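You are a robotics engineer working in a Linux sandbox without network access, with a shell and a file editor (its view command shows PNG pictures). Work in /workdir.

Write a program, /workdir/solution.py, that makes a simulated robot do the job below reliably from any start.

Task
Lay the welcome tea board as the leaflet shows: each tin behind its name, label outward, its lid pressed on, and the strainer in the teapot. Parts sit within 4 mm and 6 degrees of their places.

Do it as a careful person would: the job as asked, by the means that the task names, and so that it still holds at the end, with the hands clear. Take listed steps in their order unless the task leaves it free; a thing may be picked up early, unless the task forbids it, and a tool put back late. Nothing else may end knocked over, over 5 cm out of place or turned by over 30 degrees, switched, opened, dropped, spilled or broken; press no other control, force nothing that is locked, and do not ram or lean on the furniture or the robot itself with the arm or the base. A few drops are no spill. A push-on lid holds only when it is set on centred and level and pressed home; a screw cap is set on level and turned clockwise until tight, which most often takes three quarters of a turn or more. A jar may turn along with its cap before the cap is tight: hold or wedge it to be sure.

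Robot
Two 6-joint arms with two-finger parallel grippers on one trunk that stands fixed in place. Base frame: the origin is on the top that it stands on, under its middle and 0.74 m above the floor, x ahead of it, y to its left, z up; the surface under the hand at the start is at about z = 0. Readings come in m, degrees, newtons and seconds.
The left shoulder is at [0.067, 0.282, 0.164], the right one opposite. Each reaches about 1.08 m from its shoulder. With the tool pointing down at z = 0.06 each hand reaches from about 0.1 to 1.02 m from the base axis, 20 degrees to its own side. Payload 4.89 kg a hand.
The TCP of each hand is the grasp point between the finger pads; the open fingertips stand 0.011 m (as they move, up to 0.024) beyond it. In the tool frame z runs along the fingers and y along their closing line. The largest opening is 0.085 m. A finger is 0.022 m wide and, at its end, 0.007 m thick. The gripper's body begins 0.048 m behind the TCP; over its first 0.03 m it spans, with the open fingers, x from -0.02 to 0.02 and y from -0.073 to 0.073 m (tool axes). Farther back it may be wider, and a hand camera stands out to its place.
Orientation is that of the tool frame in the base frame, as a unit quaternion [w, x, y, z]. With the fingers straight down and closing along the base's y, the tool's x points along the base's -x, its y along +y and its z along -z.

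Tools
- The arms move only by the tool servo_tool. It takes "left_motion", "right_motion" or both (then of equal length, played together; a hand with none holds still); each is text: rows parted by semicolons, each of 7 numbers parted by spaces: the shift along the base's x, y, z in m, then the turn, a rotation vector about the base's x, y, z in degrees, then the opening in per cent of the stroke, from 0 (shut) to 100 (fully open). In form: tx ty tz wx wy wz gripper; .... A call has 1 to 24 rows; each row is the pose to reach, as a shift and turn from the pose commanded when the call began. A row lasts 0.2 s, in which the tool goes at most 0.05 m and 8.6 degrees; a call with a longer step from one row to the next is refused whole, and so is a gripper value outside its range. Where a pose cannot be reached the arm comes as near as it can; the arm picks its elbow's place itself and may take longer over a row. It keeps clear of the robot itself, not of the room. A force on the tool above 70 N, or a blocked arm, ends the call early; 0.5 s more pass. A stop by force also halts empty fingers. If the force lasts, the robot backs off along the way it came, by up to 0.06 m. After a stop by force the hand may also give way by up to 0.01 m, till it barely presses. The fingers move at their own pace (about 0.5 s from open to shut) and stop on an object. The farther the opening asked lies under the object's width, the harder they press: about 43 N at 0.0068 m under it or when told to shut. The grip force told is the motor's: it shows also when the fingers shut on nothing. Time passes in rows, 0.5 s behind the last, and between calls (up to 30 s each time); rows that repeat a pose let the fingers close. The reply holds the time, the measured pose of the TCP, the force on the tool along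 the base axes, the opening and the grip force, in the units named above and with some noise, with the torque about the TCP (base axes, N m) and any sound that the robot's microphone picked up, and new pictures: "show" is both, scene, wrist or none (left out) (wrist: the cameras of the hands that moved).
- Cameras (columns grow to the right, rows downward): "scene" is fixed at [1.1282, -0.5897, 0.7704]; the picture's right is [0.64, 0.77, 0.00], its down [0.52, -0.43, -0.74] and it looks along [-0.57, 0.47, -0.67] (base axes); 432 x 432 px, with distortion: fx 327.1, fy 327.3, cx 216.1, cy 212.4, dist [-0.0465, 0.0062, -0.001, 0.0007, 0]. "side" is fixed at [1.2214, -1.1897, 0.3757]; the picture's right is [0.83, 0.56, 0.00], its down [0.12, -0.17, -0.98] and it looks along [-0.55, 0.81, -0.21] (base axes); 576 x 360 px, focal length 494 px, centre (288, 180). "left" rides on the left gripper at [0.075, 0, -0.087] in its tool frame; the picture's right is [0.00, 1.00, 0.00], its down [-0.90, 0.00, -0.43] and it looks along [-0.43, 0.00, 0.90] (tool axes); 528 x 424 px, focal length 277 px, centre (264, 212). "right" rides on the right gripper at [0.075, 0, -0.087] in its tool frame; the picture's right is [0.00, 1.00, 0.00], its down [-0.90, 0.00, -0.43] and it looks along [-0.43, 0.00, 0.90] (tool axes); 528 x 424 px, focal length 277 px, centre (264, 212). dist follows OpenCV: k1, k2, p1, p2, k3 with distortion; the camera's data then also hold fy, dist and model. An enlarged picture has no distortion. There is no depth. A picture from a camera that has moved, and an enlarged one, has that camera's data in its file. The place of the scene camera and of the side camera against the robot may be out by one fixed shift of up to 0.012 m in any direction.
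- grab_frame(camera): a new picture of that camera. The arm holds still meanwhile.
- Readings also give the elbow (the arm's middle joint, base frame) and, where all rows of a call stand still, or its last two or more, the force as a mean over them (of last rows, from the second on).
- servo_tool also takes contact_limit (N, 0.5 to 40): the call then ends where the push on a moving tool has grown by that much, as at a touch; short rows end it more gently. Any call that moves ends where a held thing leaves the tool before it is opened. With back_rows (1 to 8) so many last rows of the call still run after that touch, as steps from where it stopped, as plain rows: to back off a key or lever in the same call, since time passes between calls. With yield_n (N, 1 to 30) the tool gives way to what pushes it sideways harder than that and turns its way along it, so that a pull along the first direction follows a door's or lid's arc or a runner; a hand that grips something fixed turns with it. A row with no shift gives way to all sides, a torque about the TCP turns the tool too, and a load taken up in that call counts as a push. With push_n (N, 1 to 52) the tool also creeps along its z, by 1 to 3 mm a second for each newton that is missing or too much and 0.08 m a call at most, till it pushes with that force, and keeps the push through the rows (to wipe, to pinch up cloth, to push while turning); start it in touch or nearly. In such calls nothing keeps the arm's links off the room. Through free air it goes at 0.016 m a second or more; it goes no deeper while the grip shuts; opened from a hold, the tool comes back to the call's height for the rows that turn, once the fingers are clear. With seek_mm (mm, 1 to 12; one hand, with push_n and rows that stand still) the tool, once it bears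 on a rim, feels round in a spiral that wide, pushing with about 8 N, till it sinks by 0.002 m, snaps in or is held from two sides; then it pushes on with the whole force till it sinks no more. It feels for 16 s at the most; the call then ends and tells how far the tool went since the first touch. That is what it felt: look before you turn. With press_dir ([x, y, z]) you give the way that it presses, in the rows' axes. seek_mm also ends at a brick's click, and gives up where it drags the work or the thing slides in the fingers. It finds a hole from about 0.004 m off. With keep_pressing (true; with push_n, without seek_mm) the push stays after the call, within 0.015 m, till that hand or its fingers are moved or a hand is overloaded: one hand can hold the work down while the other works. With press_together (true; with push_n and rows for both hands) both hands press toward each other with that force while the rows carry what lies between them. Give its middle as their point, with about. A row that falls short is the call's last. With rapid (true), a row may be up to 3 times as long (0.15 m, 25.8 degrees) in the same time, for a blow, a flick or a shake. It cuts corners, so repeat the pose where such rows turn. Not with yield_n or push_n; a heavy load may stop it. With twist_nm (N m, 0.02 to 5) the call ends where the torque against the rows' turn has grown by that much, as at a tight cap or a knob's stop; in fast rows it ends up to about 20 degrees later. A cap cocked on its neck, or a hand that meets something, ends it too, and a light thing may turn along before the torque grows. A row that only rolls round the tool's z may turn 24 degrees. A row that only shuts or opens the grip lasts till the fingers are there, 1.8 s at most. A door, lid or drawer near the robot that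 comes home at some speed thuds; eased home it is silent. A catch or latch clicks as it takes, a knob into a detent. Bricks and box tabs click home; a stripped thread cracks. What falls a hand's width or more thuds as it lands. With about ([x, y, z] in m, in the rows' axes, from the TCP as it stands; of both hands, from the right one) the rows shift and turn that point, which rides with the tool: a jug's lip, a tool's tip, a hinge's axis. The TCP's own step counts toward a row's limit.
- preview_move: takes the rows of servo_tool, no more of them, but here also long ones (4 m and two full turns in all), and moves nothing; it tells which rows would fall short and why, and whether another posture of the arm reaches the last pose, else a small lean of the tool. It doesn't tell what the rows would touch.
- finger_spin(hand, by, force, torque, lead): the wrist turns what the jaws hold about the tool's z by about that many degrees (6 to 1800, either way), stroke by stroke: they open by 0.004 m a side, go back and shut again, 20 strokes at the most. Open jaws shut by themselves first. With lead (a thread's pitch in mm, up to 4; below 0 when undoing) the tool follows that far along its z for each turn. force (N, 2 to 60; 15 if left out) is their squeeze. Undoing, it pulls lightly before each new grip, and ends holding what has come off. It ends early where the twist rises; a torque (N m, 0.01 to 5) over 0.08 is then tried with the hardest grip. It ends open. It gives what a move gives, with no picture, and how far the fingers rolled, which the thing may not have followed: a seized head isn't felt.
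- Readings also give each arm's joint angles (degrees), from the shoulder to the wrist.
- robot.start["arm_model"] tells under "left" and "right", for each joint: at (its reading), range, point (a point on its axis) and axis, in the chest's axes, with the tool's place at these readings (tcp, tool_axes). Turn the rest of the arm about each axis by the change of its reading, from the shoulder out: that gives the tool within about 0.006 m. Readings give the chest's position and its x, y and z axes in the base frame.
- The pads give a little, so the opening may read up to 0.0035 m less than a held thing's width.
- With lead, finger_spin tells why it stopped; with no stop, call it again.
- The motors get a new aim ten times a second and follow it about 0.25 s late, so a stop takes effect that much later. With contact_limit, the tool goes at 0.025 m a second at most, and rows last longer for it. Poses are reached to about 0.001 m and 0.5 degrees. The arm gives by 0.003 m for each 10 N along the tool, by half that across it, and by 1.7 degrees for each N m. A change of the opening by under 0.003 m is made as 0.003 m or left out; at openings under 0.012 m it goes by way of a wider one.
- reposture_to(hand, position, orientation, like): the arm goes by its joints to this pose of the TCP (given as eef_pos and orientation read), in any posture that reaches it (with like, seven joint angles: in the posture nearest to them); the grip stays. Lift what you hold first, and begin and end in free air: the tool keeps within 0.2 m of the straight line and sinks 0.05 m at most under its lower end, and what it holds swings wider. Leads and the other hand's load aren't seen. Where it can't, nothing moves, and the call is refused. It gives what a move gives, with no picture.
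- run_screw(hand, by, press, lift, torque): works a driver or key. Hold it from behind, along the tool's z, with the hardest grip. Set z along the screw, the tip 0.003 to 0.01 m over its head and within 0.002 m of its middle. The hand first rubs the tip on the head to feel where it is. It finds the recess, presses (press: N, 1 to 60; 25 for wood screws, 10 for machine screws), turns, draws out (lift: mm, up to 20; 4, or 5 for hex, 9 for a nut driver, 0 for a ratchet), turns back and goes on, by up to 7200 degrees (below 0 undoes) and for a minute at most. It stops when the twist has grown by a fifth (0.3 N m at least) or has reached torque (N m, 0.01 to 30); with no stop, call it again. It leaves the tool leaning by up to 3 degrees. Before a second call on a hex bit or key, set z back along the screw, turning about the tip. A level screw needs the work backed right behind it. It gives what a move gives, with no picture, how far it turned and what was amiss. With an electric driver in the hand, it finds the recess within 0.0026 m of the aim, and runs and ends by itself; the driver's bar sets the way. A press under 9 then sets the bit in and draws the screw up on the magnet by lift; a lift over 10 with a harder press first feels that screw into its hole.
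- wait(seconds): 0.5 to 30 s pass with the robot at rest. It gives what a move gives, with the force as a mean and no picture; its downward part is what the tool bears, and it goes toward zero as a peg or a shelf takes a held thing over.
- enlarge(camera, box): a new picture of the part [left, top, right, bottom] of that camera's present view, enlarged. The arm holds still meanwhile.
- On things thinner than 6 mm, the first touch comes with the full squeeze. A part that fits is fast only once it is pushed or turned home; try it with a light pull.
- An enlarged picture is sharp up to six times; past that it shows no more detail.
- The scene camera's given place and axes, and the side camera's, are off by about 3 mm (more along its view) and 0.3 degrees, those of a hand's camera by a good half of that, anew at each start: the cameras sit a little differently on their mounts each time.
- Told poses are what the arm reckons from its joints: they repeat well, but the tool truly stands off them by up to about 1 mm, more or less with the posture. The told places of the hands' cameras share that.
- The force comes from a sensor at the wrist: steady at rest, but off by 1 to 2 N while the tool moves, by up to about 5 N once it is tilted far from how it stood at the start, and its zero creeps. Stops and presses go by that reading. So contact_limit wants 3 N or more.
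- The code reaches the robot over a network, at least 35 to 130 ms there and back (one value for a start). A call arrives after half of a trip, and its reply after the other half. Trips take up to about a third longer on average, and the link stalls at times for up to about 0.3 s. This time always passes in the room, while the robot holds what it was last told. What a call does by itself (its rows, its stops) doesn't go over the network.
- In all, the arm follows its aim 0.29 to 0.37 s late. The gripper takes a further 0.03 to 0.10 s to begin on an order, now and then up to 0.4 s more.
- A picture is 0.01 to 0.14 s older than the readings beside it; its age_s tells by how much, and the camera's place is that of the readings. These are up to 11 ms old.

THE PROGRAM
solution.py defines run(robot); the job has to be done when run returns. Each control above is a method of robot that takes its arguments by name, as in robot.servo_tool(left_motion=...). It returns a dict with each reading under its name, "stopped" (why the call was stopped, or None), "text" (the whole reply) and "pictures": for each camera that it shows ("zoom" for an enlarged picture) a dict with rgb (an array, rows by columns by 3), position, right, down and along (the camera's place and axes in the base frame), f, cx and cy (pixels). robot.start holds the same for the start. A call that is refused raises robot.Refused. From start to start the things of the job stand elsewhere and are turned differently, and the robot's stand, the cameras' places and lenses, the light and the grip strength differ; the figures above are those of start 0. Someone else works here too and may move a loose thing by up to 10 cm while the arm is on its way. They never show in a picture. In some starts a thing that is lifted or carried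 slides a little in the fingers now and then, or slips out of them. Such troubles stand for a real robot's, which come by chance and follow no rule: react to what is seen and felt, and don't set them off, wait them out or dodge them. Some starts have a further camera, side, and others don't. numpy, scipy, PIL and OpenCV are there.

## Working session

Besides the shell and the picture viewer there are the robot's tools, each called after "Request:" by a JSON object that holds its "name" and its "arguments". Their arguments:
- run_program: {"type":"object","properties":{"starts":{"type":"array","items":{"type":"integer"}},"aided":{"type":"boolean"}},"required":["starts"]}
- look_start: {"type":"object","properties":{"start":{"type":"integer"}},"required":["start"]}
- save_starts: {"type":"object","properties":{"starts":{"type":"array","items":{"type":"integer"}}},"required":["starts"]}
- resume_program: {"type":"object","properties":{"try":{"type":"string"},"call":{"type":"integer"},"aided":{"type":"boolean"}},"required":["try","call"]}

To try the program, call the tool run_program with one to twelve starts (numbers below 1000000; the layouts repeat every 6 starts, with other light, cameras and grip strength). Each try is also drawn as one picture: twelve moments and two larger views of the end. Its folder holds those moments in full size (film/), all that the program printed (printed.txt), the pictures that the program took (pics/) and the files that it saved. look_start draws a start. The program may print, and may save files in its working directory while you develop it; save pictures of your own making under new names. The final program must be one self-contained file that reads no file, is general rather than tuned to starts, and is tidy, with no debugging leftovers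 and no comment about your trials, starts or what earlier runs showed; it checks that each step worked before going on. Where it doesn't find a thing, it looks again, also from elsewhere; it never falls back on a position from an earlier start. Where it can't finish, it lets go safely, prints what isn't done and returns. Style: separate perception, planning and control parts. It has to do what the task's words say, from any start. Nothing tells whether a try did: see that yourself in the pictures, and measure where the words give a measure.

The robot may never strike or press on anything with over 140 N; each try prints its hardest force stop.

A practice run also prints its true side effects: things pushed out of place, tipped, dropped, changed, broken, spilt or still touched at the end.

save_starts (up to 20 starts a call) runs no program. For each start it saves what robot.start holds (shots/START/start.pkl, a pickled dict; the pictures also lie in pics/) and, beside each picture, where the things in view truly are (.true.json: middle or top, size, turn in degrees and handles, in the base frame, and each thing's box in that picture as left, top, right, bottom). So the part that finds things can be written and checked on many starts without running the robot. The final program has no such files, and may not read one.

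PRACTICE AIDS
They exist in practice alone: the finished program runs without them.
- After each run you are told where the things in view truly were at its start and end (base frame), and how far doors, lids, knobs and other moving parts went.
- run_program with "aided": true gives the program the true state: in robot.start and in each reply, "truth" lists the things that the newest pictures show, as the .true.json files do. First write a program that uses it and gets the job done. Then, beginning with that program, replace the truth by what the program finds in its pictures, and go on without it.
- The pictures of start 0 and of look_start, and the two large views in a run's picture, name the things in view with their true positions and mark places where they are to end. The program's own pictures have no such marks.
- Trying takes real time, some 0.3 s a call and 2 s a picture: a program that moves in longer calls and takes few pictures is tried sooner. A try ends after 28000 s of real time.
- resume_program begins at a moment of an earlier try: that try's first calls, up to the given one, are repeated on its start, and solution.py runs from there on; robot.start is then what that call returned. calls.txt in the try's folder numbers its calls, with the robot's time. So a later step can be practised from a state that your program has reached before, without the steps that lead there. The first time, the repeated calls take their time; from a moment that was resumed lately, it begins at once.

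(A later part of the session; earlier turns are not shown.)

```bash
cd /workdir/my; cat src/e_control.py src/f_job.py
```

```text
# ======================================================================================
# Control: one arm's moves, grip and camera
# ======================================================================================

class Slipped(Trouble):
    """The part has left the fingers."""


class Link:
    """The robot and its latest readings, shared by both arms."""

    def __init__(self, robot):
        self.robot, self.readings, self.sounds = robot, dict(robot.start), []

    def call(self, control, **arguments):
        try:
            reply = getattr(self.robot, control)(**arguments)
        except self.robot.Refused as refusal:
            raise Trouble(f'{control} was refused: {refusal}') from refusal
        self.readings.update(reply)
        self.sounds.append(str(reply.get('heard', '')))
        return reply


class Arm:
    """Moves in straight lines, feels for contact and takes pictures."""
    ROWS_PER_CALL = 20

    def __init__(self, link, side):
        self.link, self.side = link, side
        self.opening = FULL_GAP
        self.mount = Pose()
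        self.load = None
        self.hold = None

    def _reading(self, name):
        return np.array(self.link.readings[f'{self.side}_{name}'], float)

    @property
    def pose(self):
        rotation = Rotation.from_quat(np.roll(self._reading('orientation'), -1))
        return Pose(self._reading('eef_pos') * 1000, rotation.as_matrix())

    @property
    def gap(self):
        return float(self._reading('finger_gap')) * 1000

    @property
    def force(self):
        return self._reading('ft_force')

    def outline(self):
        """Points on the hand and on what it holds, in the tool frame."""
        if self.load is None:
            return hand_points(round(self.opening))
        return np.vstack([hand_points(round(self.gap))]
                         + [self.hold(block.skin(12)) for block in self.load.shape.bulk])

    def _play(self, poses, **options):
        """Run through the poses, one row each; gives why the robot stopped early, if it did."""
        for first in range(0, len(poses), self.ROWS_PER_CALL):
            start = self.pose
            rows = [(*(pose.p - start.p) / 1000, *turn_vector(pose.R @ start.R.T),
                     100 * self.opening / FULL_GAP) for pose in poses[first:first + self.ROWS_PER_CALL]]
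            text = '; '.join(' '.join(f'{value:.5f}' for value in row) for row in rows)
            stopped = self.link.call('servo_tool', **{f'{self.side}_motion': text}, **options)['stopped']
            if self.load and self.gap < 0.5 * self.load.kind.width:
                raise Slipped(f'the {self.load.kind.name} slipped out of the fingers')
            if stopped:
                return stopped
        return None

    def move(self, *waypoints, step=30):
        """Go through free air, pausing at each waypoint so that no corner is cut."""
        poses = []
        for a, b in zip((self.pose,) + waypoints, waypoints):
            if max(a.offset_to(b)) > 0.3 or b is waypoints[-1]:
                poses += poses_along([a, b], step, 7) + [b]
        stopped = self._play(poses)
        if not stopped and self.pose.offset_to(waypoints[-1])[0] > 4:
            stopped = self._play(poses_along([self.pose, waypoints[-1]], step, 7) + poses[-1:])
        distance, angle = self.pose.offset_to(waypoints[-1])
        if stopped or distance > 15 or angle > 5:
            raise Trouble(f'the {self.side} arm did not arrive: {stopped or "no way there"}')

    def settle(self, pose):
        """Take out what is left of the error to a pose."""
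        for _ in range(2):
            distance, angle = self.pose.offset_to(pose)
            if distance > 0.5 or angle > 0.4:
                self.move(pose)

    def feel(self, target, limit, gentle=0.0):
        """Go to target, the last gentle mm slowly; True if something pushed back on the way."""
        start = self.pose
        distance = start.offset_to(target)[0]
        slow_from = between(start, target, max(0.0, 1 - gentle / (distance + 1e-9)))
        poses = poses_along([start, slow_from], 40, 4) if distance > gentle else []
        poses += poses_along([slow_from, target], max(1.6, gentle / 14), 4) if gentle else []
        return bool(self._play(poses + [target], contact_limit=limit))

    def press(self, force):
        """Push along the fingers for a moment, and come back."""
        start = self.pose
        self._play([start] * 8, push_n=force)
        self.move(start.raised(12))

    def set_opening(self, opening):
        self.opening = min(opening, FULL_GAP)
        self._play([self.pose] * 3)

    def grip(self):
        self.set_opening(0)

    def let_go(self, opening):
        self.load = None
        self.set_opening(opening)

    def look(self, points=None):
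        """A view from the hand's camera, enlarged to just hold the points if some are given."""
        if points is not None:
            q = (self.pose @ CAMERA_IN_TOOL).local(points)
            pixels = CAMERA_SIZE / 2 + CAMERA_FOCAL * q[:, :2] / np.maximum(q[:, 2:], 20)
            low, high = (np.clip(corner, 0, CAMERA_SIZE) for corner in (pixels.min(0), pixels.max(0)))
            half = np.clip(((high - low) / CAMERA_SIZE).max(), 0.25, 1) * CAMERA_SIZE / 2
            middle = np.clip((low + high) / 2, half, CAMERA_SIZE - half)
        if points is None or half[0] > 0.47 * CAMERA_SIZE[0]:
            picture = self.link.call('grab_frame', camera=self.side)['pictures'][self.side]
        else:
            frame = [int(round(value)) for value in (*(middle - half), *(middle + half))]
            picture = self.link.call('enlarge', camera=self.side, box=frame)['pictures']['zoom']
        return View(picture, self.pose, self.gap, self.mount)


# ======================================================================================
# The job
# ======================================================================================

def square_around(centre, half_x, half_y, heights=(0,)):
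    return centre + np.array([(i * half_x, j * half_y, z)
                              for i in (-1, 1) for j in (-1, 1) for z in heights])


class Job:
    ATTEMPTS = 4
    CLEAR_HEIGHT = 190
    UNSEEN = [box((330, 750), (-600, 500), (0, 150))]

    def __init__(self, robot):
        link = Link(robot)
        self.arms = {side: Arm(link, side) for side in SIDES}
        self.scene = Scene()
        self.leaflet_home = None
        self.busy = None

    # ---- Moving about

    def use(self, side):
        """The arm on one side, with the other one out of its way."""
        if self.busy != side:
            self.park(next(arm for arm in self.arms.values() if arm.side != side))
        self.busy = side
        return self.arms[side]

    def park(self, arm, more=()):
        self.travel(arm, resting_pose(arm.side, self.scene.fixed() + list(more)))

    def travel(self, arm, target):
        """Go up, across and down, feeling the way down among the things."""
        start = arm.pose
        margin = max(22, arm.load.kind.overlap) if arm.load else 18
        height = passing_height(start, target, arm.outline(), self.scene.blocks(arm.load), margin)
        if arm.load is None and start.offset_to(target.at_height(start.p[2]))[0] > 20:
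            height = max(height, self.CLEAR_HEIGHT)
        arm.move(start.at_height(max(start.p[2], height)),
                 target.at_height(max(target.p[2], height)))
        if target.p[2] < height and arm.feel(target, 6):
            raise Trouble(f'the {arm.side} hand met something on its way down')

    def look_at(self, arm, target, offset, yaw=0, points=None):
        self.travel(arm, viewing_pose(arm.side, target + offset, target, yaw, self.scene.fixed()))
        return arm.look(points)

    # ---- The leaflet, which the upper arms would meet unless it stands between them

    def find_leaflet(self, arm):
        R = attitude(0, 40)
        for eye in ((400, 80, 520), (470, 130, 520), (440, 30, 460)):
            arm.move(Pose(np.array(eye) * (1, SIDES[arm.side], 1) - R @ CAMERA_IN_TOOL.p, R))
            if self.scene.find_fixture(self.scene.leaflet, [arm.look()], Pose((280, 0, 0)),
                                       (90, 200, 0, 0, 0, 20), 0.5):
                return
        raise Trouble('the leaflet is not to be seen')

    def push_leaflet(self, y, blocks):
        leaflet = self.scene.leaflet
        for _ in range(3):
            shift = (y - leaflet.pose.p[1]) / leaflet.pose.R[1, 1]
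            if abs(shift) < 10:
                return
            arm, other = (self.arms[side] for side in sorted(SIDES, key=lambda s: SIDES[s] * shift))
            self.park(other, Thing(LEAFLET, leaflet.pose @ Pose((0, shift, 0))).blocks())
            self.busy = arm.side
            start = Pose((470, SIDES[arm.side] * 140, 350), attitude(0, 20))
            way_in, pushed, way_out = plan_leaflet_push(arm.side, start, leaflet.pose, abs(shift),
                                                        WALLS + blocks)
            self.travel(arm, start)
            arm.opening = 0.0
            arm.move(way_in[0])
            if not arm.feel(way_in[1], 6):
                arm.feel(pushed, 15)
            arm.move(*(pose.shifted(arm.pose.p - pushed.p) for pose in way_out), start)
            arm.opening = FULL_GAP
            self.find_leaflet(arm)
        raise Trouble('the leaflet does not slide')

    # ---- Finding things

    def find_board(self, arm):
        for x, y, height in ((460, -60, 480), (520, -140, 420), (520, 60, 420)):
            centre = np.array([x, y, BOARD_TOP])
            view = self.look_at(arm, centre, (0, 0, height), points=square_around(centre, 200, 290))
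            if self.scene.find_fixture(self.scene.board, [view], Pose((470, -50, 0)),
                                       (130, 200, 0, 0, 0, 30), 0.4):
                return view
        raise Trouble('the board is not to be seen')

    def calibrate(self, arm):
        """Learn how the hand's camera sits on its mount, from three views of the board."""
        for _ in range(3):
            views = [self.find_board(arm)]
            centre = self.scene.board.pose((0, 0, BOARD_TOP))
            views += [self.look_at(arm, centre, (0, 0, 290), yaw) for yaw in (90, -90)]
            match, correction = Matcher(BOARD, views).calibrate(self.scene.board.pose)
            supports = [Matcher(BOARD, [view]).locate(match.pose, [0] * 6).support for view in views]
            if min(supports) > 0.35:
                self.scene.board.put(match.pose)
                arm.mount = arm.mount @ correction
                return views
        raise Trouble(f'the {arm.side} camera does not agree with itself')

    def survey(self, arm, centre, reach):
        points = square_around(centre, reach, reach, (0, 60))
        inward = -SIDES[arm.side]
        views = [self.look_at(arm, centre - (40, 0, 0), offset, points=points)
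                 for offset in ((70, 40 * inward, 520), (190, 80 * inward, 430))]
        return views, centre, reach

    def read_label(self, tin, views):
        arm = self.arms[self.side_for(tin)]
        for offset in [None] + [tin.pose.R @ turn(z=yaw) @ (170, 0, 300) for yaw in range(0, 360, 90)]:
            if offset is not None:
                views = [self.look_at(self.use(arm.side), tin.pose.p, offset, points=tin.corners(30))]
            pose = facing_label(views, tin.shape, tin.pose, self.scene.blocks(tin))
            if pose:
                return tin.seen_at(pose)
        raise Trouble(f'the label of the {tin.kind.name} is not to be seen')

    def get_to_know_the_table(self):
        scene = self.scene
        self.find_leaflet(self.arms['right'])
        self.leaflet_home = scene.leaflet.pose
        self.push_leaflet(-3, self.UNSEEN)
        surveys = []
        for side in ('left', 'right'):
            arm = self.use(side)
            board_views = self.calibrate(arm)
            centre = np.array([490, scene.board.pose.p[1] + SIDES[side] * 370, 0])
            surveys.append(self.survey(arm, centre, 220))
            scene.find_fixture(scene.trays[side], surveys[-1][0], Pose(centre),
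                               (100, 100, 0, 0, 0, 30), 0.3)
        scene.parts = leaflet_steps(scene.board, plate_paints(board_views, scene.board.pose))
        self.recognise(surveys)

    def recognise(self, surveys):
        """Find the missing things in the surveys, and which way the tins face."""
        scene = self.scene
        missing = scene.missing()
        scene.find_standing(surveys)
        found = [thing for thing in missing if thing.seat]
        if scene.holder in found:
            spoons = [thing for thing in missing if thing.shape is SPOON]
            for spoon, slot in zip(spoons, HOLDER_SLOTS):
                spoon.put(scene.holder.pose @ slot, scene.holder)
        for part in found:
            if part.shape in TINS.values():
                self.read_label(part, [view for views, _, _ in surveys for view in views])

    def search(self, part):
        """Look for a part around where it was last, and then all over the table."""
        middle = self.scene.board.pose.p
        areas = [(np.array([490, middle[1] + offset, 0]), 220) for offset in (370, -370, 0)]
        if part.last_seen is not None:
            areas.sort(key=lambda area: math.dist(area[0], part.last_seen))
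            areas.insert(0, (part.last_seen * (1, 1, 0), 150))
        for centre, reach in areas:
            survey = self.survey(self.use('left' if centre[1] > middle[1] else 'right'), centre, reach)
            self.scene.recheck(survey[0])
            self.recognise([survey])
            if part.seat:
                return
        raise Trouble(f'the {part.kind.name} is not to be found')

    def side_for(self, part):
        return 'left' if part.pose.p[1] + part.goal.p[1] / 2 > -60 else 'right'

    # ---- Laying one part

    @staticmethod
    def hover(part, grasp):
        return grasp.raised(part.kind.overlap + 25)

    def pick_up(self, arm, part):
        scene, kind = self.scene, part.kind
        anchor = part.carrier if part.shape is SPOON else part
        arm.opening = kind.opening
        for _ in range(3):
            grasp, yaw = plan_transfer(arm.side, part, scene.blocks(part, part.support), scene.fixed())
            self.travel(arm, self.hover(part, grasp))
            believed = part.pose
            if not scene.confirm(anchor, [arm.look(anchor.corners(22))], (12, 12, 0, 0, 0, 8), 0.35):
                scene.lose(anchor)
                raise Trouble(f'the {kind.name} is not where it was')
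            if believed.offset_to(part.pose)[0] < 5:
                break
        grasp = part.pose @ believed.inverse() @ grasp
        part.place = Pose.upright(*part.place.p, 0 if kind.holds else yaw)
        arm.settle(self.hover(part, grasp))
        if arm.feel(grasp, 6):
            raise Trouble(f'the fingers met something at the {kind.name}')
        arm.grip()
        if not -4.5 < arm.gap - kind.width < 2.5:
            raise Trouble(f'the fingers closed to {arm.gap:.0f} mm on the {kind.name}')
        if part.shape is not SPOON:
            if not scene.confirm(part, [arm.look(part.corners(12))], (5, 5, 0, 0, 0, 3), 0.25):
                raise Trouble(f'the {kind.name} is not between the fingers')
        arm.load, arm.hold = part, arm.pose.inverse() @ part.pose
        arm.feel(arm.pose.raised(35 if part.shape is SPOON else 15), 20)

    def measure_hold(self, arm):
        part = arm.load
        part.put(arm.pose @ arm.hold)
        corners = part.corners(8)
        view = arm.look(np.vstack([corners, corners - (0, 0, part.kind.overlap)]))
        match = locate_held(part.kind, view, arm.hold)
        if match.support < 0.25:
            raise Trouble(f'the {part.kind.name} is not to be seen in the hand')
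        arm.hold = view.tool.inverse() @ match.pose
        part.put(match.pose)

    def confirm_board(self, view):
        return self.scene.confirm(self.scene.board, [view], (5, 5, 0, 0, 0, 1.5), 0.35)

    def set_down(self, arm, part):
        scene = self.scene

        def tool_at(height):
            return (part.goal @ arm.hold.inverse()).raised(height)

        for aside in ((0, 0), (0, 0), (1.5, 0), (-1.5, 0), (0, 1.5), (0, -1.5)):
            self.travel(arm, tool_at(part.entry + max(30, part.kind.overlap)))
            part.put(arm.pose @ arm.hold)
            view = arm.look()
            if not self.confirm_board(view):
                self.find_board(arm)
                continue
            if part.support is not scene.board:
                if not scene.confirm(part.support, [view], (4, 4, 0, 0, 0, 3)):
                    scene.lose(part.support)
                    raise Trouble(f'the {part.support.kind.name} is not where it was')
            self.measure_hold(arm)
            offset = turn(z=arm.pose.yaw) @ (*aside, 0)
            arm.feel(tool_at(part.entry + 6).shifted(offset), 6)
            arm.settle(tool_at(part.entry + 6).shifted(offset))
            depth = 3 if part.snaps else -8
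            arm.feel(tool_at(depth).shifted(offset), 7, gentle=part.entry + 6 - depth)
            short = arm.pose.p[2] - tool_at(max(depth, 0)).p[2]
            note(part.kind.name, 'short', round(short, 1), arm.force)
            if short < (1.5 if part.snaps else 3):
                part.put(part.goal, part.support)
                arm.let_go(part.kind.opening)
                arm.move(self.hover(part, arm.pose))
                return
        raise Trouble(f'the {part.kind.name} does not go into its place')

    def inspect(self, arm, part):
        view = arm.look()
        if not self.confirm_board(view):
            self.find_board(arm)
        goal = part.goal
        if not self.scene.confirm(part, [arm.look(part.corners(20))], (5, 5, 4, 0, 0, 6)):
            self.scene.lose(part)
            raise Trouble(f'the {part.kind.name} did not stay in its place')
        distance, angle = part.pose.offset_to(goal)
        if distance > 4 or angle > 5:
            raise Trouble(f'the {part.kind.name} is {distance:.0f} mm and {angle:.0f} degrees off')

    def press_home(self, arm, lid):
        """Press on the lid's middle with shut fingers until it is heard to snap."""
        top = lid.pose((0, 0, lid.shape.height))
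        touching = Pose(top + (0, 0, fingertip(0)), attitude(arm.pose.yaw))
        arm.opening = 0.0
        arm.move(touching.raised(12))
        for force in (30, 42):
            arm.feel(touching.raised(-3), 3, gentle=15)
            arm.press(force)
            if any('snap' in sound for sound in arm.link.sounds):
                break
        arm.opening = lid.kind.opening
        arm.move(touching.raised(25))
        if not any('snap' in sound for sound in arm.link.sounds):
            raise Trouble('the tin lid was not heard to snap on')

    def lay(self, part):
        if part.seat is None:
            self.search(part)
        take_nearest(part, self.scene.parts)
        arm = self.use(self.side_for(part))
        origin = part.pose
        arm.link.sounds.clear()
        try:
            self.pick_up(arm, part)
            self.set_down(arm, part)
        except Slipped:
            part.put(arm.pose @ arm.hold)
            self.scene.lose(part)
            arm.let_go(part.kind.opening)
            raise
        except Trouble:
            if arm.load:
                self.travel(arm, (origin @ arm.hold.inverse()).raised(40))
                arm.feel(arm.pose.raised(-45), 6, gentle=20)
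                part.put(origin)
            arm.let_go(part.kind.opening)
            raise
        self.inspect(arm, part)
        if part.snaps:
            self.press_home(arm, part)
        part.laid = True

    def finish(self):
        self.push_leaflet(self.leaflet_home.p[1], self.scene.blocks(self.scene.leaflet))
        for arm in self.arms.values():
            self.park(arm)


def run(robot):
    job = Job(robot)
    job.get_to_know_the_table()
    tries = collections.Counter()
    while True:
        part = next((part for part in job.scene.parts if not part.laid and tries[part] < 3
                     and (part.support.laid or part.support is job.scene.board)), None)
        if part is None:
            break
        tries[part] += 1
        try:
            job.lay(part)
        except Trouble as trouble:
            print(trouble)
    job.finish()
    print('not done:', [part.kind.name for part in job.scene.parts if not part.laid])
```

```bash
cd /workdir/my; cat dbg.py mock.py build.sh log.sh lib.py; ls /workdir /workdir/my; nproc
```

```text
# ---------------------------------------------------------------- development only
import pickle as _pk, time as _tm, traceback as _tb
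_D={'calls':0,'views':[],'fits':[],'truth':[]};_log=open('dbg.txt','w')
def _say(*a): print(_D['calls'],*a,file=_log,flush=True)
note=lambda *a:_say('NOTE',*a)
def _f(p): return f"({p.p[0]:.1f},{p.p[1]:.1f},{p.p[2]:.1f}|{p.yaw:.1f},t{p.tilt:.1f})"
def _pp(p): return None if p is None else (p.p,p.R)
def _name(sh):
    for k,v in list(globals().items())+[('TIN_'+k,v) for k,v in TINS.items()]:
        if v is sh and k.split('_')[0].isupper(): return k
_call=Link.call
def _c(self,control,**a):
    _D['calls']+=1
    try: r=_call(self,control,**a)
    except Exception as e: _say('REFUSED',e);raise
    if r.get('truth'): _D['truth'].append((_D['calls'],r['truth']))
    odd=[l for l in r.get('text','').split('\n') if any(w in l for w in('leant','sound','heard','click','thud','short','blocked'))]
    if odd or (r.get('stopped') and 'changed by as mu' not in r['stopped']): _say('  *',(r.get('stopped') or '')[:150],'|',' / '.join(odd)[:230])
    if control=='servo_tool' and len(a)>1:
        h='left' if 'left_motion' in a else 'right'
        _say('   feel',{k:v for k,v in a.items() if 'motion' not in k},'STOP' if r.get('stopped') else '','z %.1f'%(r[h+'_eef_pos'][2]*1e3),'F',np.round(r[h+'_ft_force'],1),'gap %.1f'%(r[h+'_finger_gap']*1e3))
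    return r
Link.call=_c
_vi=View.__init__
def _v(self,picture,tool,gap,mount):
    _vi(self,picture,tool,gap,mount);self.id=_D['calls'];_D['views'].append(dict(id=self.id,tool=_pp(tool),gap=gap,mount=_pp(mount)))
View.__init__=_v
_loc=Matcher.locate
def _l(self,guess,spans,frame=None):
    m=_loc(self,guess,spans,frame);n=_name(self.shape);fr=frame or Pose(guess.p)
    _D['fits'].append(dict(shape=n,views=[v.id for v in self.views],guess=_pp(guess),spans=spans,frame=_pp(frame),blocks=[(_pp(b.pose),b.half,b.corner) for b in self.blocks],pose=_pp(m.pose),support=m.support,paint=m.paint))
    d=np.r_[fr.local(m.pose(guess.local(fr.p))),turn_vector(fr.R.T@m.pose.R@guess.R.T@fr.R)]
    if m.support>.4 or not _D.get('quiet'): _say('  fit',n,_f(m.pose),'d',' '.join(f'{x:.1f}' for x in d),f's{m.support:.2f} p{m.paint:.2f}')
    return m
Matcher.locate=_l
def _trace(name):
    f=getattr(Job,name)
    def g(self,*a,**k):
        _say(name,*[x.kind.name if hasattr(x,'kind') else x.side if isinstance(x,Arm) else '' for x in a])
        try: return f(self,*a,**k)
        except Trouble as e: _say('TROUBLE in',name,e);raise
    setattr(Job,name,g)
for _n in ('push_leaflet','survey','pick_up','set_down','inspect','lay','recover','search','press_home','finish','stand_up','find_board'):
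    if hasattr(Job,_n): _trace(_n)
_fs=Scene.find_standing
def _q(self,*a):
    _D['quiet']=1
    try: return _fs(self,*a)
    finally: _D['quiet']=0
Scene.find_standing=_q
_ti=Trouble.__init__
def _t(self,*a): _ti(self,*a);_say('RAISE',*a)
Trouble.__init__=_t
_run=run
def run(robot):
    t=_tm.process_time()
    try: _run(robot)
    except BaseException: _say(_tb.format_exc());raise
    finally: _say('END cpu %.0f'%(_tm.process_time()-t));_pk.dump(_D,open('dbg.pkl','wb'))
"""plan check on the true layouts"""
from lib import *
import kin
LF=[(294,-79,4.4),(279,-121,0.4),(295,-112,3.7),(285,31,8.4),(278,31,-2.2),(294,-92,4.5)]
NAMES={'small water bottle':'bottle','sencha tea tin':'sencha tin','breakfast tea tin':'breakfast tin','jasmine tea tin':'jasmine tin','tea cup':'cup','tea strainer':'strainer','sugar jar lid':'jar lid','sugar spoon':'spoon'}
def scene(s,ly=-3):
    S=Scene();T=kin.things(s);x,y,a=LF[s];S.leaflet.put(Pose.upright(x,y,0,a)@Pose((0,ly-y,0)))
    def P(t): return Pose.upright(t['centre'][0]*1e3,t['centre'][1]*1e3,t['foot_top_z'][0]*1e3,t['yaw']-90)
    by=collections.defaultdict(list)
    for t in T: by[NAMES.get(t['name'],t['name'])].append(P(t))
    S.board.put(by['bamboo tea board'][0]);S.parts=leaflet_steps(S.board,('green','red','blue'))
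    l=by['tin lid'][0];l=Pose.upright(*l.p,by['sencha tin'][0].yaw);by['tin lid']=[l@Pose((0,74*i,0)) for i in range(3)]
    S.trays['left'].put((l@Pose((-117,74,0))).at_height(0));S.trays['right'].put((by['teapot'][0]@Pose((-21,-1,0))).at_height(0))
    S.holder.put(Pose.upright(*((by['spoon'][0].p+by['spoon'][1].p)/2-(0,0,2)),by['spoon'][0].yaw))
    for p in S.parts: p.put(by[p.kind.name].pop(0))
    return S
if __name__=='__main__':
  for s in range(6):
    S=scene(s);print('--',s)
    for p in S.parts:
        take_nearest(p,S.parts);side=Job.side_for(None,p);t=time.time();B=S.blocks(p,p.support) if p.support is not S.board else S.blocks(p)
        g,yaw=plan_transfer(side,p,B,S.fixed());hold=g.inverse()@p.pose;p.place=Pose.upright(*p.place.p,0 if p.kind.holds else yaw);e=p.goal@hold.inverse()
        pts=hand_points(p.kind.opening);h=passing_height(g,e,np.vstack([pts]+[hold(b.skin(12)) for b in p.shape.bulk]),S.blocks(p))
        path=[g,g.at_height(max(h,190))]+poses_along([g.at_height(h),e.at_height(h)],30,10)+[e.at_height(max(h,190)),e]
        ar=[arm_room(side,q,S.fixed()) for q in path]
        pitch=math.degrees(math.asin((turn(z=-g.yaw)@g.R)[0,2]))
        if min(ar)<18 or pitch or min(hand_room(g,pts,B),hand_room(e,pts,B))<4: print(f'{p.kind.name:14}{side:6} yaw {g.yaw:5.0f}>{e.yaw:5.0f} pitch {-pitch:3.0f} hand {hand_room(g,pts,B):3.0f} {hand_room(e,pts,B):3.0f} arm {ar[0]:3.0f} {ar[-1]:3.0f} min {min(ar):3.0f} h {h:.0f} {time.time()-t:.1f}s')
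        p.put(p.goal,p.support);p.laid=True
    for sd in SIDES:
        q=resting_pose(sd,S.fixed());x,y,a=LF[s];home=Thing(LEAFLET,Pose.upright(x,y,0,a)).blocks();w=resting_pose(sd,S.fixed()+home);print('  rest',sd,q.p,round(arm_room(sd,q,S.fixed())),w.p,round(arm_room(sd,w,S.fixed()+home)))
#!/bin/bash
cd /workdir; if [ "$1" = final ]; then cat my/src/[a-f]_*.py > solution.py; else cat my/src/[a-f]_*.py my/dbg.py > solution.py; fi
python3 -c "import ast;ast.parse(open('/workdir/solution.py').read())" && wc -l solution.py
#!/bin/bash
# summary of notable events
for d in "$@"; do for f in /workdir/runs/$d*/dbg.txt; do echo "== $(basename $(dirname $f))"; grep -E "RAISE|  \* |Error|END|search|short (-[3-9]|[2-9]|[1-9][0-9])" $f | grep -v "TROUBLE\|heard: snap$" | cut -c1-190; echo "snaps $(grep -c 'heard: snap' $f)"; done; done
import glob,json,pickle,sys,time
sys.path.insert(0,'/workdir/my')
from sheet import sheet
for f in sorted(glob.glob('/workdir/my/src/[a-f]_*.py')): exec(compile(open(f).read(),f,'exec'))
np.set_printoptions(precision=2,suppress=True,linewidth=170)
def old_view(e,mount=None):
    return View(e['pic'],Pose(e['pose'][0]*1e3,e['pose'][1]),e['gap']*1e3,mount or Pose())
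def paint_view(v,items=(),k=1,gamma=.6):
    im=(255*(np.clip(v.tone,0,255)/255)**gamma).astype('u1');im[(v.unmasked==0)&(cv2.dilate(v.unmasked,np.ones((3,3)))>0)]=(255,0,255)
    im=cv2.resize(im,None,fx=k,fy=k,interpolation=cv2.INTER_CUBIC)
    for it in items:
        sh,pose=it[:2];P,_=Matcher(sh,[v],it[2] if len(it)>2 else ()).outlines(pose)[0]
        for u,w in v.project(pose(P)): cv2.circle(im,(int(((u+.5)*k-.5)*16),int(((w+.5)*k-.5)*16)),12,(0,255,255),-1,cv2.LINE_AA,4)
    return im
def fmt(p): return f"({p.p[0]:.1f},{p.p[1]:.1f},{p.p[2]:.1f}|{p.yaw:.1f},t{p.tilt:.1f})"
import os
def P_(t): return None if t is None else Pose(*t)
def shape_named(n): return TINS[n[4:]] if n[4:] in TINS else globals()[n]
class Run:
    def __init__(s,d):
        s.d=d if os.path.isdir(d) else sorted(glob.glob(f'/workdir/runs/{d}*'))[-1];s.D=pickle.load(open(s.d+'/dbg.pkl','rb'));s.V={v['id']:v for v in s.D['views']};s.ids=list(s.V)
    def pic(s,i):
        f=sorted([f for f in glob.glob(f'{s.d}/pics/*.png') if '/000_' not in f],key=lambda f:int(os.path.basename(f).split('_')[0]))[s.ids.index(i)];p=json.load(open(f[:-3]+'json'));p['rgb']=cv2.imread(f)[...,::-1].copy();return p
    def view(s,i,mount=None):
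        v=s.V[i];w=View(s.pic(i),P_(v['tool']),v['gap'],mount or P_(v['mount']));w.id=i;return w
    def matcher(s,f): return Matcher(shape_named(f['shape']),[s.view(i) for i in f['views']],[Block(P_(b[0]),b[1],b[2]) for b in f['blocks']])
    def show(s,ids,cols=4,out='/workdir/my/z.png',k=1,fits=True):
        ims=[]
        for i in ids:
            im=paint_view(s.view(i),[(shape_named(f['shape']),P_(f['pose']),[Block(P_(b[0]),b[1],b[2]) for b in f['blocks']]) for f in s.D['fits'] if i in f['views'] and fits],k)
            cv2.putText(im,f'{os.path.basename(s.d)} {i}',(4,16),0,.5,(255,255,0),1);ims.append(im)
        if out: sheet(ims,cols,out)
        return ims
/workdir:
my
pics
runs
shots
solution.py
start0

/workdir/my:
board3.pkl
build.sh
dbg.py
e1.py
e2.py
e3.py
e4.py
e5.py
e6.py
e7.py
explib.py
geo.py
kin.py
leaf.py
lib.py
log.sh
m_board.py
m_parts.py
meas.py
mock.py
parts_ml.pkl
parts_mr.pkl
sc.png
sheet.py
show.py
si.png
side7.py
src
src_v0
src_v1
t1.py
t2.py
t3.py
t4.py
t5.py
t6.py
t_plan.py
top.py
tr.py
x1.py
x2.py
x3.py
z.png
z1.png
z_ml.png
z_mr.png
za.png
zb.png
zc.png
2
```

View /workdir/start0/pics/000_scene.png

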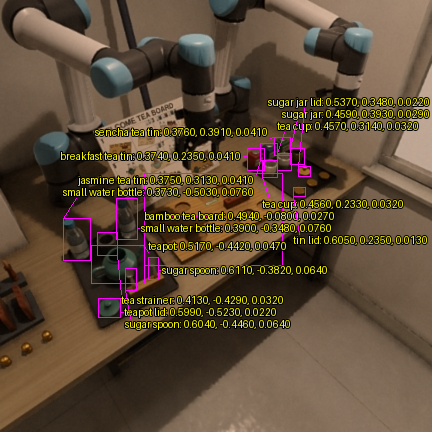

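```bash
cd /workdir; ls runs | tail -15; ls runs/017_start30; cat runs/017_start30/printed.txt | head; sed -n 1,12p runs/017_start30/calls.txt | cut -c1-200; cat my/tr.py; cat my/kin.py | head -40
```

```text
016_start21
016_start22
016_start23
017_start24
017_start25
017_start26
017_start27
017_start28
017_start29
017_start30
017_start31
017_start32
017_start33
017_start34
017_start35
calls.txt
dbg.pkl
dbg.txt
film
film.png
pics
printed.txt
solution.py
the breakfast tin slipped out of the fingers
not done: []
1 2.7 s servo_tool
2 2.8 s grab_frame
3 5.0 s servo_tool
4 7.0 s servo_tool
5 9.9 s servo_tool
6 15.2 s servo_tool
7 20.1 s servo_tool
8 24.0 s servo_tool
9 25.7 s servo_tool
10 25.8 s grab_frame
11 29.1 s servo_tool
12 32.6 s servo_tool
from lib import *
def tpose(t):
    return Pose.upright(t['centre'][0]*1e3,t['centre'][1]*1e3,(t['centre'][2]-t['size'][2]/2)*1e3,t['yaw']-90)
if __name__=='__main__':
    r=Run(sys.argv[1]);last=None
    for c,T in r.D['truth']:
        if c in r.V and int(sys.argv[3])<=c<=int(sys.argv[4]):
            tool=P_(r.V[c]['tool'])
            T=T['things'] if isinstance(T,dict) else T
            if isinstance(T,dict): T=list(T.values())
            for t in T:
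                if sys.argv[2] in t['name']: print(c,t['name'],t['centre'],t['yaw'],t['tilt'],'in tool',tool.local(np.array(t['centre'])*1e3).round(1))
import numpy as np,json
from scipy.spatial.transform import Rotation as Rot
def ik(h,tcp,z):
    s=1 if h=='right' else -1
    m=np.array([1,s,1.]);tcp=np.array(tcp)*m;z=np.array(z)*m
    B=np.array([0.06,-0.42,0.164]);W=tcp-0.242*z;d=W-B
    phi=np.arctan2(d[1],d[0])-np.arcsin(0.134/np.hypot(d[0],d[1]))
    e=np.array([np.cos(phi),np.sin(phi),0]);l=np.array([-np.sin(phi),np.cos(phi),0]);k=np.array([0,0,1.])
    a5=np.cross(z,l);a5/=np.linalg.norm(a5);P=W-0.1*a5-B
    rho,hh=P@e,P[2];D=np.hypot(rho,hh)
    th=np.arctan2(rho,hh)-np.arccos((0.425**2+D*D-0.392**2)/(2*0.425*D))
    up=e*np.sin(th)+k*np.cos(th)
    S=B+0.138*l;E=S+0.425*up
    w1=B+rho*e+hh*k+0.007*l
    return dict(phi=np.degrees(phi),th=np.degrees(th),S=S*m,E=E*m,E2=(E-0.131*l)*m,w1=w1*m,w2=(W-0.1*a5)*m,W=W*m,l=l*m)
def leafpts(x,y,a):
    a=np.radians(a); u=np.array([-np.sin(a),np.cos(a),0]); n=np.array([np.cos(a),np.sin(a),0])
    up=-n*0.5+np.array([0,0,0.866])
    U,V=np.meshgrid(np.linspace(-.211,.211,85),np.linspace(0,.302,61))
    return np.array([x,y,0.002])+U.reshape(-1,1)*u+V.reshape(-1,1)*up
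def segd(P,a,b):
    t=np.clip((P-a)@(b-a)/((b-a)@(b-a)),0,1);return np.linalg.norm(P-a-t[:,None]*(b-a),axis=1).min()
LEAF=[(0.300,-0.076,5.4),(0.2713,-0.129,0.3),(0.288,-0.119,3.8),(0.29,0.017,9.9),(0.2765,0.031,-2.2),(0.29,-0.096,5.2)]
def things(s):
    T={}
    for c in ['scene','left','right','side']:
        for t in json.load(open(f'/workdir/shots/{s}/pics/000_{c}.true.json'))['things']: T[(t['name'],tuple(t['centre']))]=t
    return [T[k] for k in sorted(T)]
if __name__=='__main__':
    P=leafpts(*LEAF[0])
    R=Rot.from_quat([0,0.839,0.001,-0.544]).as_matrix()
    k=ik('right',[0.5067,-0.0796,0.2639],R[:,2]);print(k['phi'],k['th'],'blocked',segd(P,k['S'],k['E']))
    k=ik('right',[0.6383,-0.4067,0.436],[0,0,-1]);print(k['phi'],k['th'],'free',segd(P,k['S'],k['E']))
    k=ik('right',[0.53,-0.44,0.309],[-.43,0,-.9]);print(k['phi'],k['th'],'free',segd(P,k['S'],k['E']))
    for s in range(6):
        P=leafpts(*LEAF[s]);print('--',s)
        for t in things(s):
            h='left' if t['centre'][1]>0 else 'right'
            k=ik(h,t['centre'][:2]+[t['foot_top_z'][1]],[0,0,-1]);d=segd(P,k['S'],k['E'])
            if d<0.075: print(h,t['name'],t['centre'],round(k['phi']),round(k['th']),round(d,3))
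```

```bash
cd /workdir; sed -n 60,175p runs/017_start30/dbg.txt | cut -c1-150; tail -22 runs/017_start30/dbg.txt | cut -c1-150
```

```text
34 pick_up right bottle
36   fit BOTTLE (390.7,-348.1,6.0|-0.0,t0.0) d 0.0 -0.7 0.0 0.0 -0.0 -0.0 s0.63 p1.00
39    feel {'contact_limit': 6}  z 148.0 F [-0.4  0.9  0.4] gap 47.3
41   fit BOTTLE (390.0,-348.1,6.0|-0.0,t0.0) d -0.7 -0.0 0.0 0.0 -0.0 -0.0 s0.63 p1.00
42    feel {'contact_limit': 20}  z 163.0 F [-0.3  0.8 -2.3] gap 27.1
42 set_down right bottle
44   fit BOARD (495.6,-80.1,0.0|-4.9,t0.0) d 0.4 -0.5 0.0 0.0 -0.0 0.0 s0.64 p1.00
45   fit BOTTLE (408.8,-147.5,53.1|0.0,t0.1) d 0.0 0.0 0.4 0.0 -0.0 0.0 s0.49 p1.00
45   fit BOTTLE (410.0,-147.5,52.4|0.0,t0.6) d -0.4 -0.2 -0.7 0.1 -0.7 -0.0 s0.59 p1.00
46    feel {'contact_limit': 6}  z 169.5 F [-0.1  0.9 -1.8] gap 27.1
49    feel {'contact_limit': 7} STOP z 152.6 F [-0.5  0.7 -1.3] gap 27.1
49 NOTE bottle short 1.6 [-0.5  0.7 -1.3]
51 inspect right bottle
52   fit BOARD (495.1,-80.0,0.0|-4.9,t0.0) d -0.5 0.1 0.0 0.0 -0.0 0.0 s0.64 p1.00
53   fit BOTTLE (407.5,-147.6,10.6|0.1,t0.0) d -1.6 0.4 0.6 0.0 -0.0 -0.0 s0.67 p1.00
53 lay bottle
53 pick_up right bottle
55   fit BOTTLE (374.1,-503.5,6.0|0.0,t0.0) d 0.6 -1.0 0.0 0.0 -0.0 0.0 s0.56 p1.00
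58    feel {'contact_limit': 6}  z 147.2 F [-0.8  0.9  0.4] gap 47.5
60   fit BOTTLE (373.9,-503.6,6.0|0.0,t0.0) d -0.2 -0.0 0.0 0.0 -0.0 -0.0 s0.61 p1.00
61    feel {'contact_limit': 20}  z 162.5 F [-0.6  0.8 -2.2] gap 27.1
61 set_down right bottle
63    feel {'contact_limit': 6}  z 193.5 F [-1.2  1.1 -1.4] gap 27.1
64   fit BOARD (495.7,-80.0,0.0|-4.9,t0.0) d 0.6 0.0 0.0 0.0 -0.0 -0.0 s0.58 p1.00
65   fit BOTTLE (402.3,-228.1,52.3|0.0,t0.1) d 0.0 -0.5 0.2 0.0 -0.0 0.0 s0.60 p1.00
65   fit BOTTLE (402.8,-228.0,52.9|0.0,t0.6) d -0.7 -0.1 0.6 0.1 -0.5 -0.0 s0.60 p1.00
66    feel {'contact_limit': 6}  z 169.3 F [-1.1  1.1 -1.6] gap 27.1
67    feel {'contact_limit': 7} STOP z 151.7 F [ 0.   0.8 -1.6] gap 27.1
67 NOTE bottle short 0.5 [ 0.   0.8 -1.6]
69 inspect right bottle
70   fit BOARD (495.6,-80.3,0.0|-4.8,t0.0) d -0.1 -0.3 0.0 0.0 -0.0 0.1 s0.62 p1.00
71   fit BOTTLE (401.7,-227.8,10.5|0.0,t0.0) d -1.1 0.1 0.5 0.0 -0.0 0.0 s0.66 p1.00
71 lay sencha tin
72 pick_up left sencha tin
74    feel {'contact_limit': 6}  z 122.0 F [-0.1  0.1  0.3] gap 60.4
75   fit TIN_green (376.6,390.7,6.0|-0.7,t0.0) d 0.3 0.0 0.0 -0.0 -0.0 0.1 s0.69 p0.70
78    feel {'contact_limit': 6}  z 57.8 F [ 0.2 -0.1 -0.4] gap 60.4
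80   fit TIN_green (375.6,390.5,6.0|-0.6,t0.0) d -1.0 -0.1 -0.0 -0.0 0.0 0.0 s0.76 p0.47
81    feel {'contact_limit': 20}  z 72.8 F [-0.1  0.4 -1.1] gap 48.0
81 set_down left sencha tin
84    feel {'contact_limit': 6}  z 113.5 F [ 0.1 -0.1 -0.5] gap 48.0
85   fit BOARD (494.0,-80.2,0.0|-4.7,t0.0) d -1.5 0.1 0.0 -0.0 -0.0 0.2 s0.65 p1.00
86   fit TIN_green (417.5,-53.4,61.6|-5.2,t0.2) d -0.0 -0.1 0.1 -0.0 -0.0 -0.6 s0.60 p0.73
86   fit TIN_green (417.4,-53.4,61.8|-5.4,t0.3) d -0.1 -0.0 0.2 -0.1 -0.1 -0.2 s0.61 p0.73
87    feel {'contact_limit': 6}  z 79.4 F [ 0.1  0.4 -0.3] gap 48.0
90    feel {'contact_limit': 7} STOP z 61.7 F [-0.1  0.   0.3] gap 48.0
90 NOTE sencha tin short -0.2 [-0.1  0.   0.3]
92 inspect left sencha tin
93   fit BOARD (494.2,-80.0,0.0|-4.6,t0.0) d 0.1 0.2 0.0 0.0 -0.0 0.0 s0.67 p1.00
94   fit TIN_green (416.8,-53.3,10.1|-4.7,t0.0) d 0.7 0.3 0.1 -0.0 0.0 -0.0 s0.71 p0.75
94 lay breakfast tin
94 pick_up left breakfast tin
97    feel {'contact_limit': 6}  z 121.8 F [0.2 0.5 0.3] gap 60.0
98   fit TIN_red (374.1,234.8,6.0|-1.0,t0.0) d 0.0 0.2 0.0 0.0 0.0 0.2 s0.75 p0.90
101    feel {'contact_limit': 6}  z 57.1 F [0.6 0.6 0.1] gap 60.0
103   fit TIN_red (373.6,234.8,6.0|-1.8,t0.0) d -0.4 0.0 0.0 0.0 0.0 -0.8 s0.66 p0.62
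104    feel {'contact_limit': 20}  z 72.2 F [ 0.6  0.4 -1.5] gap 48.0
104 set_down left breakfast tin
105   * stopped in row 6 (left hand): the held thing left the tool; the commanded pose is now the measured one | 
105 RAISE the breakfast tin slipped out of the fingers
105 TROUBLE in set_down the breakfast tin slipped out of the fingers
106 TROUBLE in lay the breakfast tin slipped out of the fingers
106 lay breakfast tin
106 search breakfast tin
106 survey left  
110   fit TIN_blue (375.2,312.8,6.0|-0.8,t0.0) d -0.0 0.1 -0.0 0.0 0.0 -0.1 s0.69 p0.90
110   fit CUP (456.2,232.8,6.0|-0.0,t0.0) d 0.0 0.3 0.0 0.0 0.0 0.0 s0.76 p1.00
110   fit CUP (457.3,313.9,6.0|-0.0,t0.0) d 0.0 0.4 0.0 0.0 -0.0 -0.0 s0.72 p1.00
110   fit TIN_red (384.5,228.3,6.0|3.1,t0.0) d 0.1 0.6 0.0 0.0 -0.0 3.1 s0.72 p1.00
110   fit TIN_red (384.5,228.3,6.0|3.1,t0.0) d 4.5 -3.6 0.0 0.0 -0.0 3.1 s0.71 p1.00
110   fit TIN_red (384.5,228.3,6.0|3.1,t0.0) d 4.4 6.2 0.0 0.0 -0.0 3.1 s0.72 p1.00
110 pick_up left breakfast tin
112    feel {'contact_limit': 6}  z 121.1 F [0.9 0.5 0. ] gap 60.0
113   fit TIN_red (384.5,228.6,6.0|3.7,t0.0) d -0.0 0.3 0.0 -0.0 -0.0 0.6 s0.65 p0.90
116    feel {'contact_limit': 6}  z 56.7 F [-0.1  0.   0.3] gap 60.0
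118   fit TIN_red (384.8,228.3,6.0|3.8,t0.0) d 0.3 -0.2 0.0 -0.0 0.0 0.1 s0.57 p0.62
119    feel {'contact_limit': 20}  z 71.7 F [ 0.9  0.5 -1.9] gap 48.0
119 set_down left breakfast tin
121    feel {'contact_limit': 6}  z 112.2 F [-0.2  0.5 -0.5] gap 48.0
122   fit BOARD (494.2,-79.9,0.0|-4.7,t0.0) d 0.0 0.1 0.0 0.0 -0.0 -0.0 s0.61 p1.00
123   fit TIN_red (422.4,16.0,61.2|-4.3,t0.3) d -0.0 -0.0 -0.1 -0.0 -0.0 0.5 s0.62 p0.75
123   fit TIN_red (422.6,16.1,61.4|-3.9,t0.6) d -0.1 0.0 0.2 0.1 -0.3 0.4 s0.62 p0.73
124    feel {'contact_limit': 6}  z 79.0 F [ 0.1  0.4 -0.4] gap 48.0
127    feel {'contact_limit': 7} STOP z 61.1 F [0.3 0.3 0.8] gap 48.0
127 NOTE breakfast tin short 0.1 [0.3 0.3 0.8]
129 inspect left breakfast tin
130   fit BOARD (494.0,-79.9,0.0|-4.7,t0.0) d -0.2 -0.0 -0.0 -0.0 -0.0 -0.0 s0.60 p1.00
131   fit TIN_red (422.1,16.1,9.4|-5.5,t0.0) d 0.5 -0.2 -0.6 0.0 0.0 -0.8 s0.72 p0.95
131 lay jasmine tin
131 pick_up left jasmine tin
133    feel {'contact_limit': 6}  z 121.3 F [0.3 0.2 0.9] gap 60.0
134   fit TIN_blue (375.2,312.9,6.0|-0.8,t0.0) d -0.0 0.1 -0.0 0.0 0.0 0.0 s0.71 p0.85
135    feel {'contact_limit': 6}  z 56.8 F [0.  0.4 0.4] gap 60.0
137   fit TIN_blue (374.8,313.1,6.0|-2.1,t0.0) d -0.4 0.1 0.0 0.0 0.0 -1.3 s0.62 p0.31
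138    feel {'contact_limit': 20}  z 72.0 F [-0.2  0.  -0.8] gap 48.0
138 set_down left jasmine tin
140    feel {'contact_limit': 6}  z 112.8 F [ 0.2  0.6 -0.4] gap 48.0
141   fit BOARD (493.9,-80.1,0.0|-4.6,t0.0) d -0.1 -0.1 -0.0 -0.0 -0.0 0.1 s0.64 p1.00
142   fit TIN_blue (427.5,86.5,61.3|-3.2,t0.2) d 0.0 -0.4 -0.4 -0.0 -0.0 1.4 s0.53 p0.44
142   fit TIN_blue (427.6,86.8,61.5|-3.1,t0.4) d -0.1 0.0 0.2 -0.1 -0.5 0.1 s0.56 p0.44
143    feel {'contact_limit': 6}  z 79.3 F [ 0.3  0.3 -0.3] gap 48.0
144    feel {'contact_limit': 7} STOP z 61.1 F [0.1 0.5 1. ] gap 48.0
144 NOTE jasmine tin short -0.4 [0.1 0.5 1. ]
146 inspect left jasmine tin
147   fit BOARD (494.1,-80.0,0.0|-4.7,t0.0) d 0.2 0.1 0.0 0.0 -0.0 -0.0 s0.66 p1.00
148   fit TIN_blue (427.5,85.5,10.4|-4.7,t0.0) d 0.2 -0.5 0.4 -0.0 0.0 -0.0 s0.68 p0.90
148 lay tin lid
148 pick_up left tin lid
150    feel {'contact_limit': 6}  z 67.7 F [0.4 0.3 0.1] gap 48.0
151   fit TIN_LID (604.9,235.3,6.0|0.0,t0.0) d 0.5 -0.3 -0.0 0.0 -0.0 -0.0 s0.63 p1.00
154    feel {'contact_limit': 6}  z 33.2 F [0.2 0.  0.1] gap 48.0
156   fit TIN_LID (604.5,235.5,6.0|0.0,t0.0) d -0.4 0.2 -0.0 -0.0 0.0 -0.0 s0.56 p1.00
157    feel {'contact_limit': 20}  z 48.3 F [-0.2  0.7 -1.3] gap 40.4
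157 set_down left tin lid
159   fit BOARD (493.6,-79.8,0.0|-4.7,t0.0) d -0.5 0.2 -0.0 -0.0 -0.0 -0.0 s0.67 p1.00
159   fit TIN_green (416.1,-53.2,10.1|-4.7,t0.0) d -0.0 -0.2 -0.0 0.0 0.0 -0.0 s0.58 p0.79
375    feel {'contact_limit': 6}  z 93.9 F [-0.9  0.1  0.9] gap 22.8
377    feel {'contact_limit': 20}  z 129.2 F [-1.3  0.2 -0.7] gap 4.3
377 set_down right spoon
380    feel {'contact_limit': 6}  z 189.5 F [-0.9  0.5  0. ] gap 4.3
381   fit BOARD (495.4,-79.6,0.0|-4.9,t0.0) d 0.4 0.3 -0.0 0.0 -0.0 0.0 s0.56 p1.00
382   fit SPOON (512.4,-26.3,103.5|-5.1,t0.9) d 0.0 -1.7 0.0 0.9 -0.0 0.0 s0.32 p1.00
382   fit SPOON (512.3,-26.3,99.0|-5.1,t1.1) d 0.0 -0.2 0.0 0.2 -0.0 0.0 s0.37 p1.00
383    feel {'contact_limit': 6}  z 150.6 F [-1.1  0.  -0.1] gap 4.3
386    feel {'contact_limit': 7} STOP z 112.6 F [-0.5  0.8  0.3] gap 4.3
386 NOTE spoon short -1.9 [-0.5  0.8  0.3]
388 inspect right spoon
389   fit BOARD (495.3,-79.8,0.0|-4.9,t0.0) d -0.1 -0.1 -0.0 0.0 -0.0 -0.0 s0.50 p1.00
390   fit SPOON (513.6,-26.5,24.0|-4.1,t0.0) d 1.7 -0.5 0.0 -0.0 -0.0 0.8 s0.44 p1.00
390 finish
390 push_leaflet  
394    feel {'contact_limit': 6}  z 130.6 F [ 0.1 -0.3 -2.6] gap 0.0
395    feel {'contact_limit': 15}  z 130.6 F [ 0.3  1.3 -2.5] gap 0.0
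398   fit LEAFLET (288.0,-83.2,0.0|4.8,t0.0) d 1.6 -1.7 0.0 0.0 -0.0 -0.7 s0.74 p1.00
398   fit LEAFLET (298.4,-194.3,0.0|5.1,t0.0) d -0.9 -1.7 0.0 0.0 -0.0 -0.3 s0.45 p1.00
398   fit LEAFLET (208.7,-78.1,-0.0|5.3,t0.0) d -0.6 -0.3 -0.0 -0.0 0.0 -0.2 s0.42 p1.00
398   fit LEAFLET (278.7,29.6,0.0|4.8,t0.0) d -1.3 -0.1 0.0 -0.0 -0.0 0.3 s0.39 p1.00
400 END cpu 29
```

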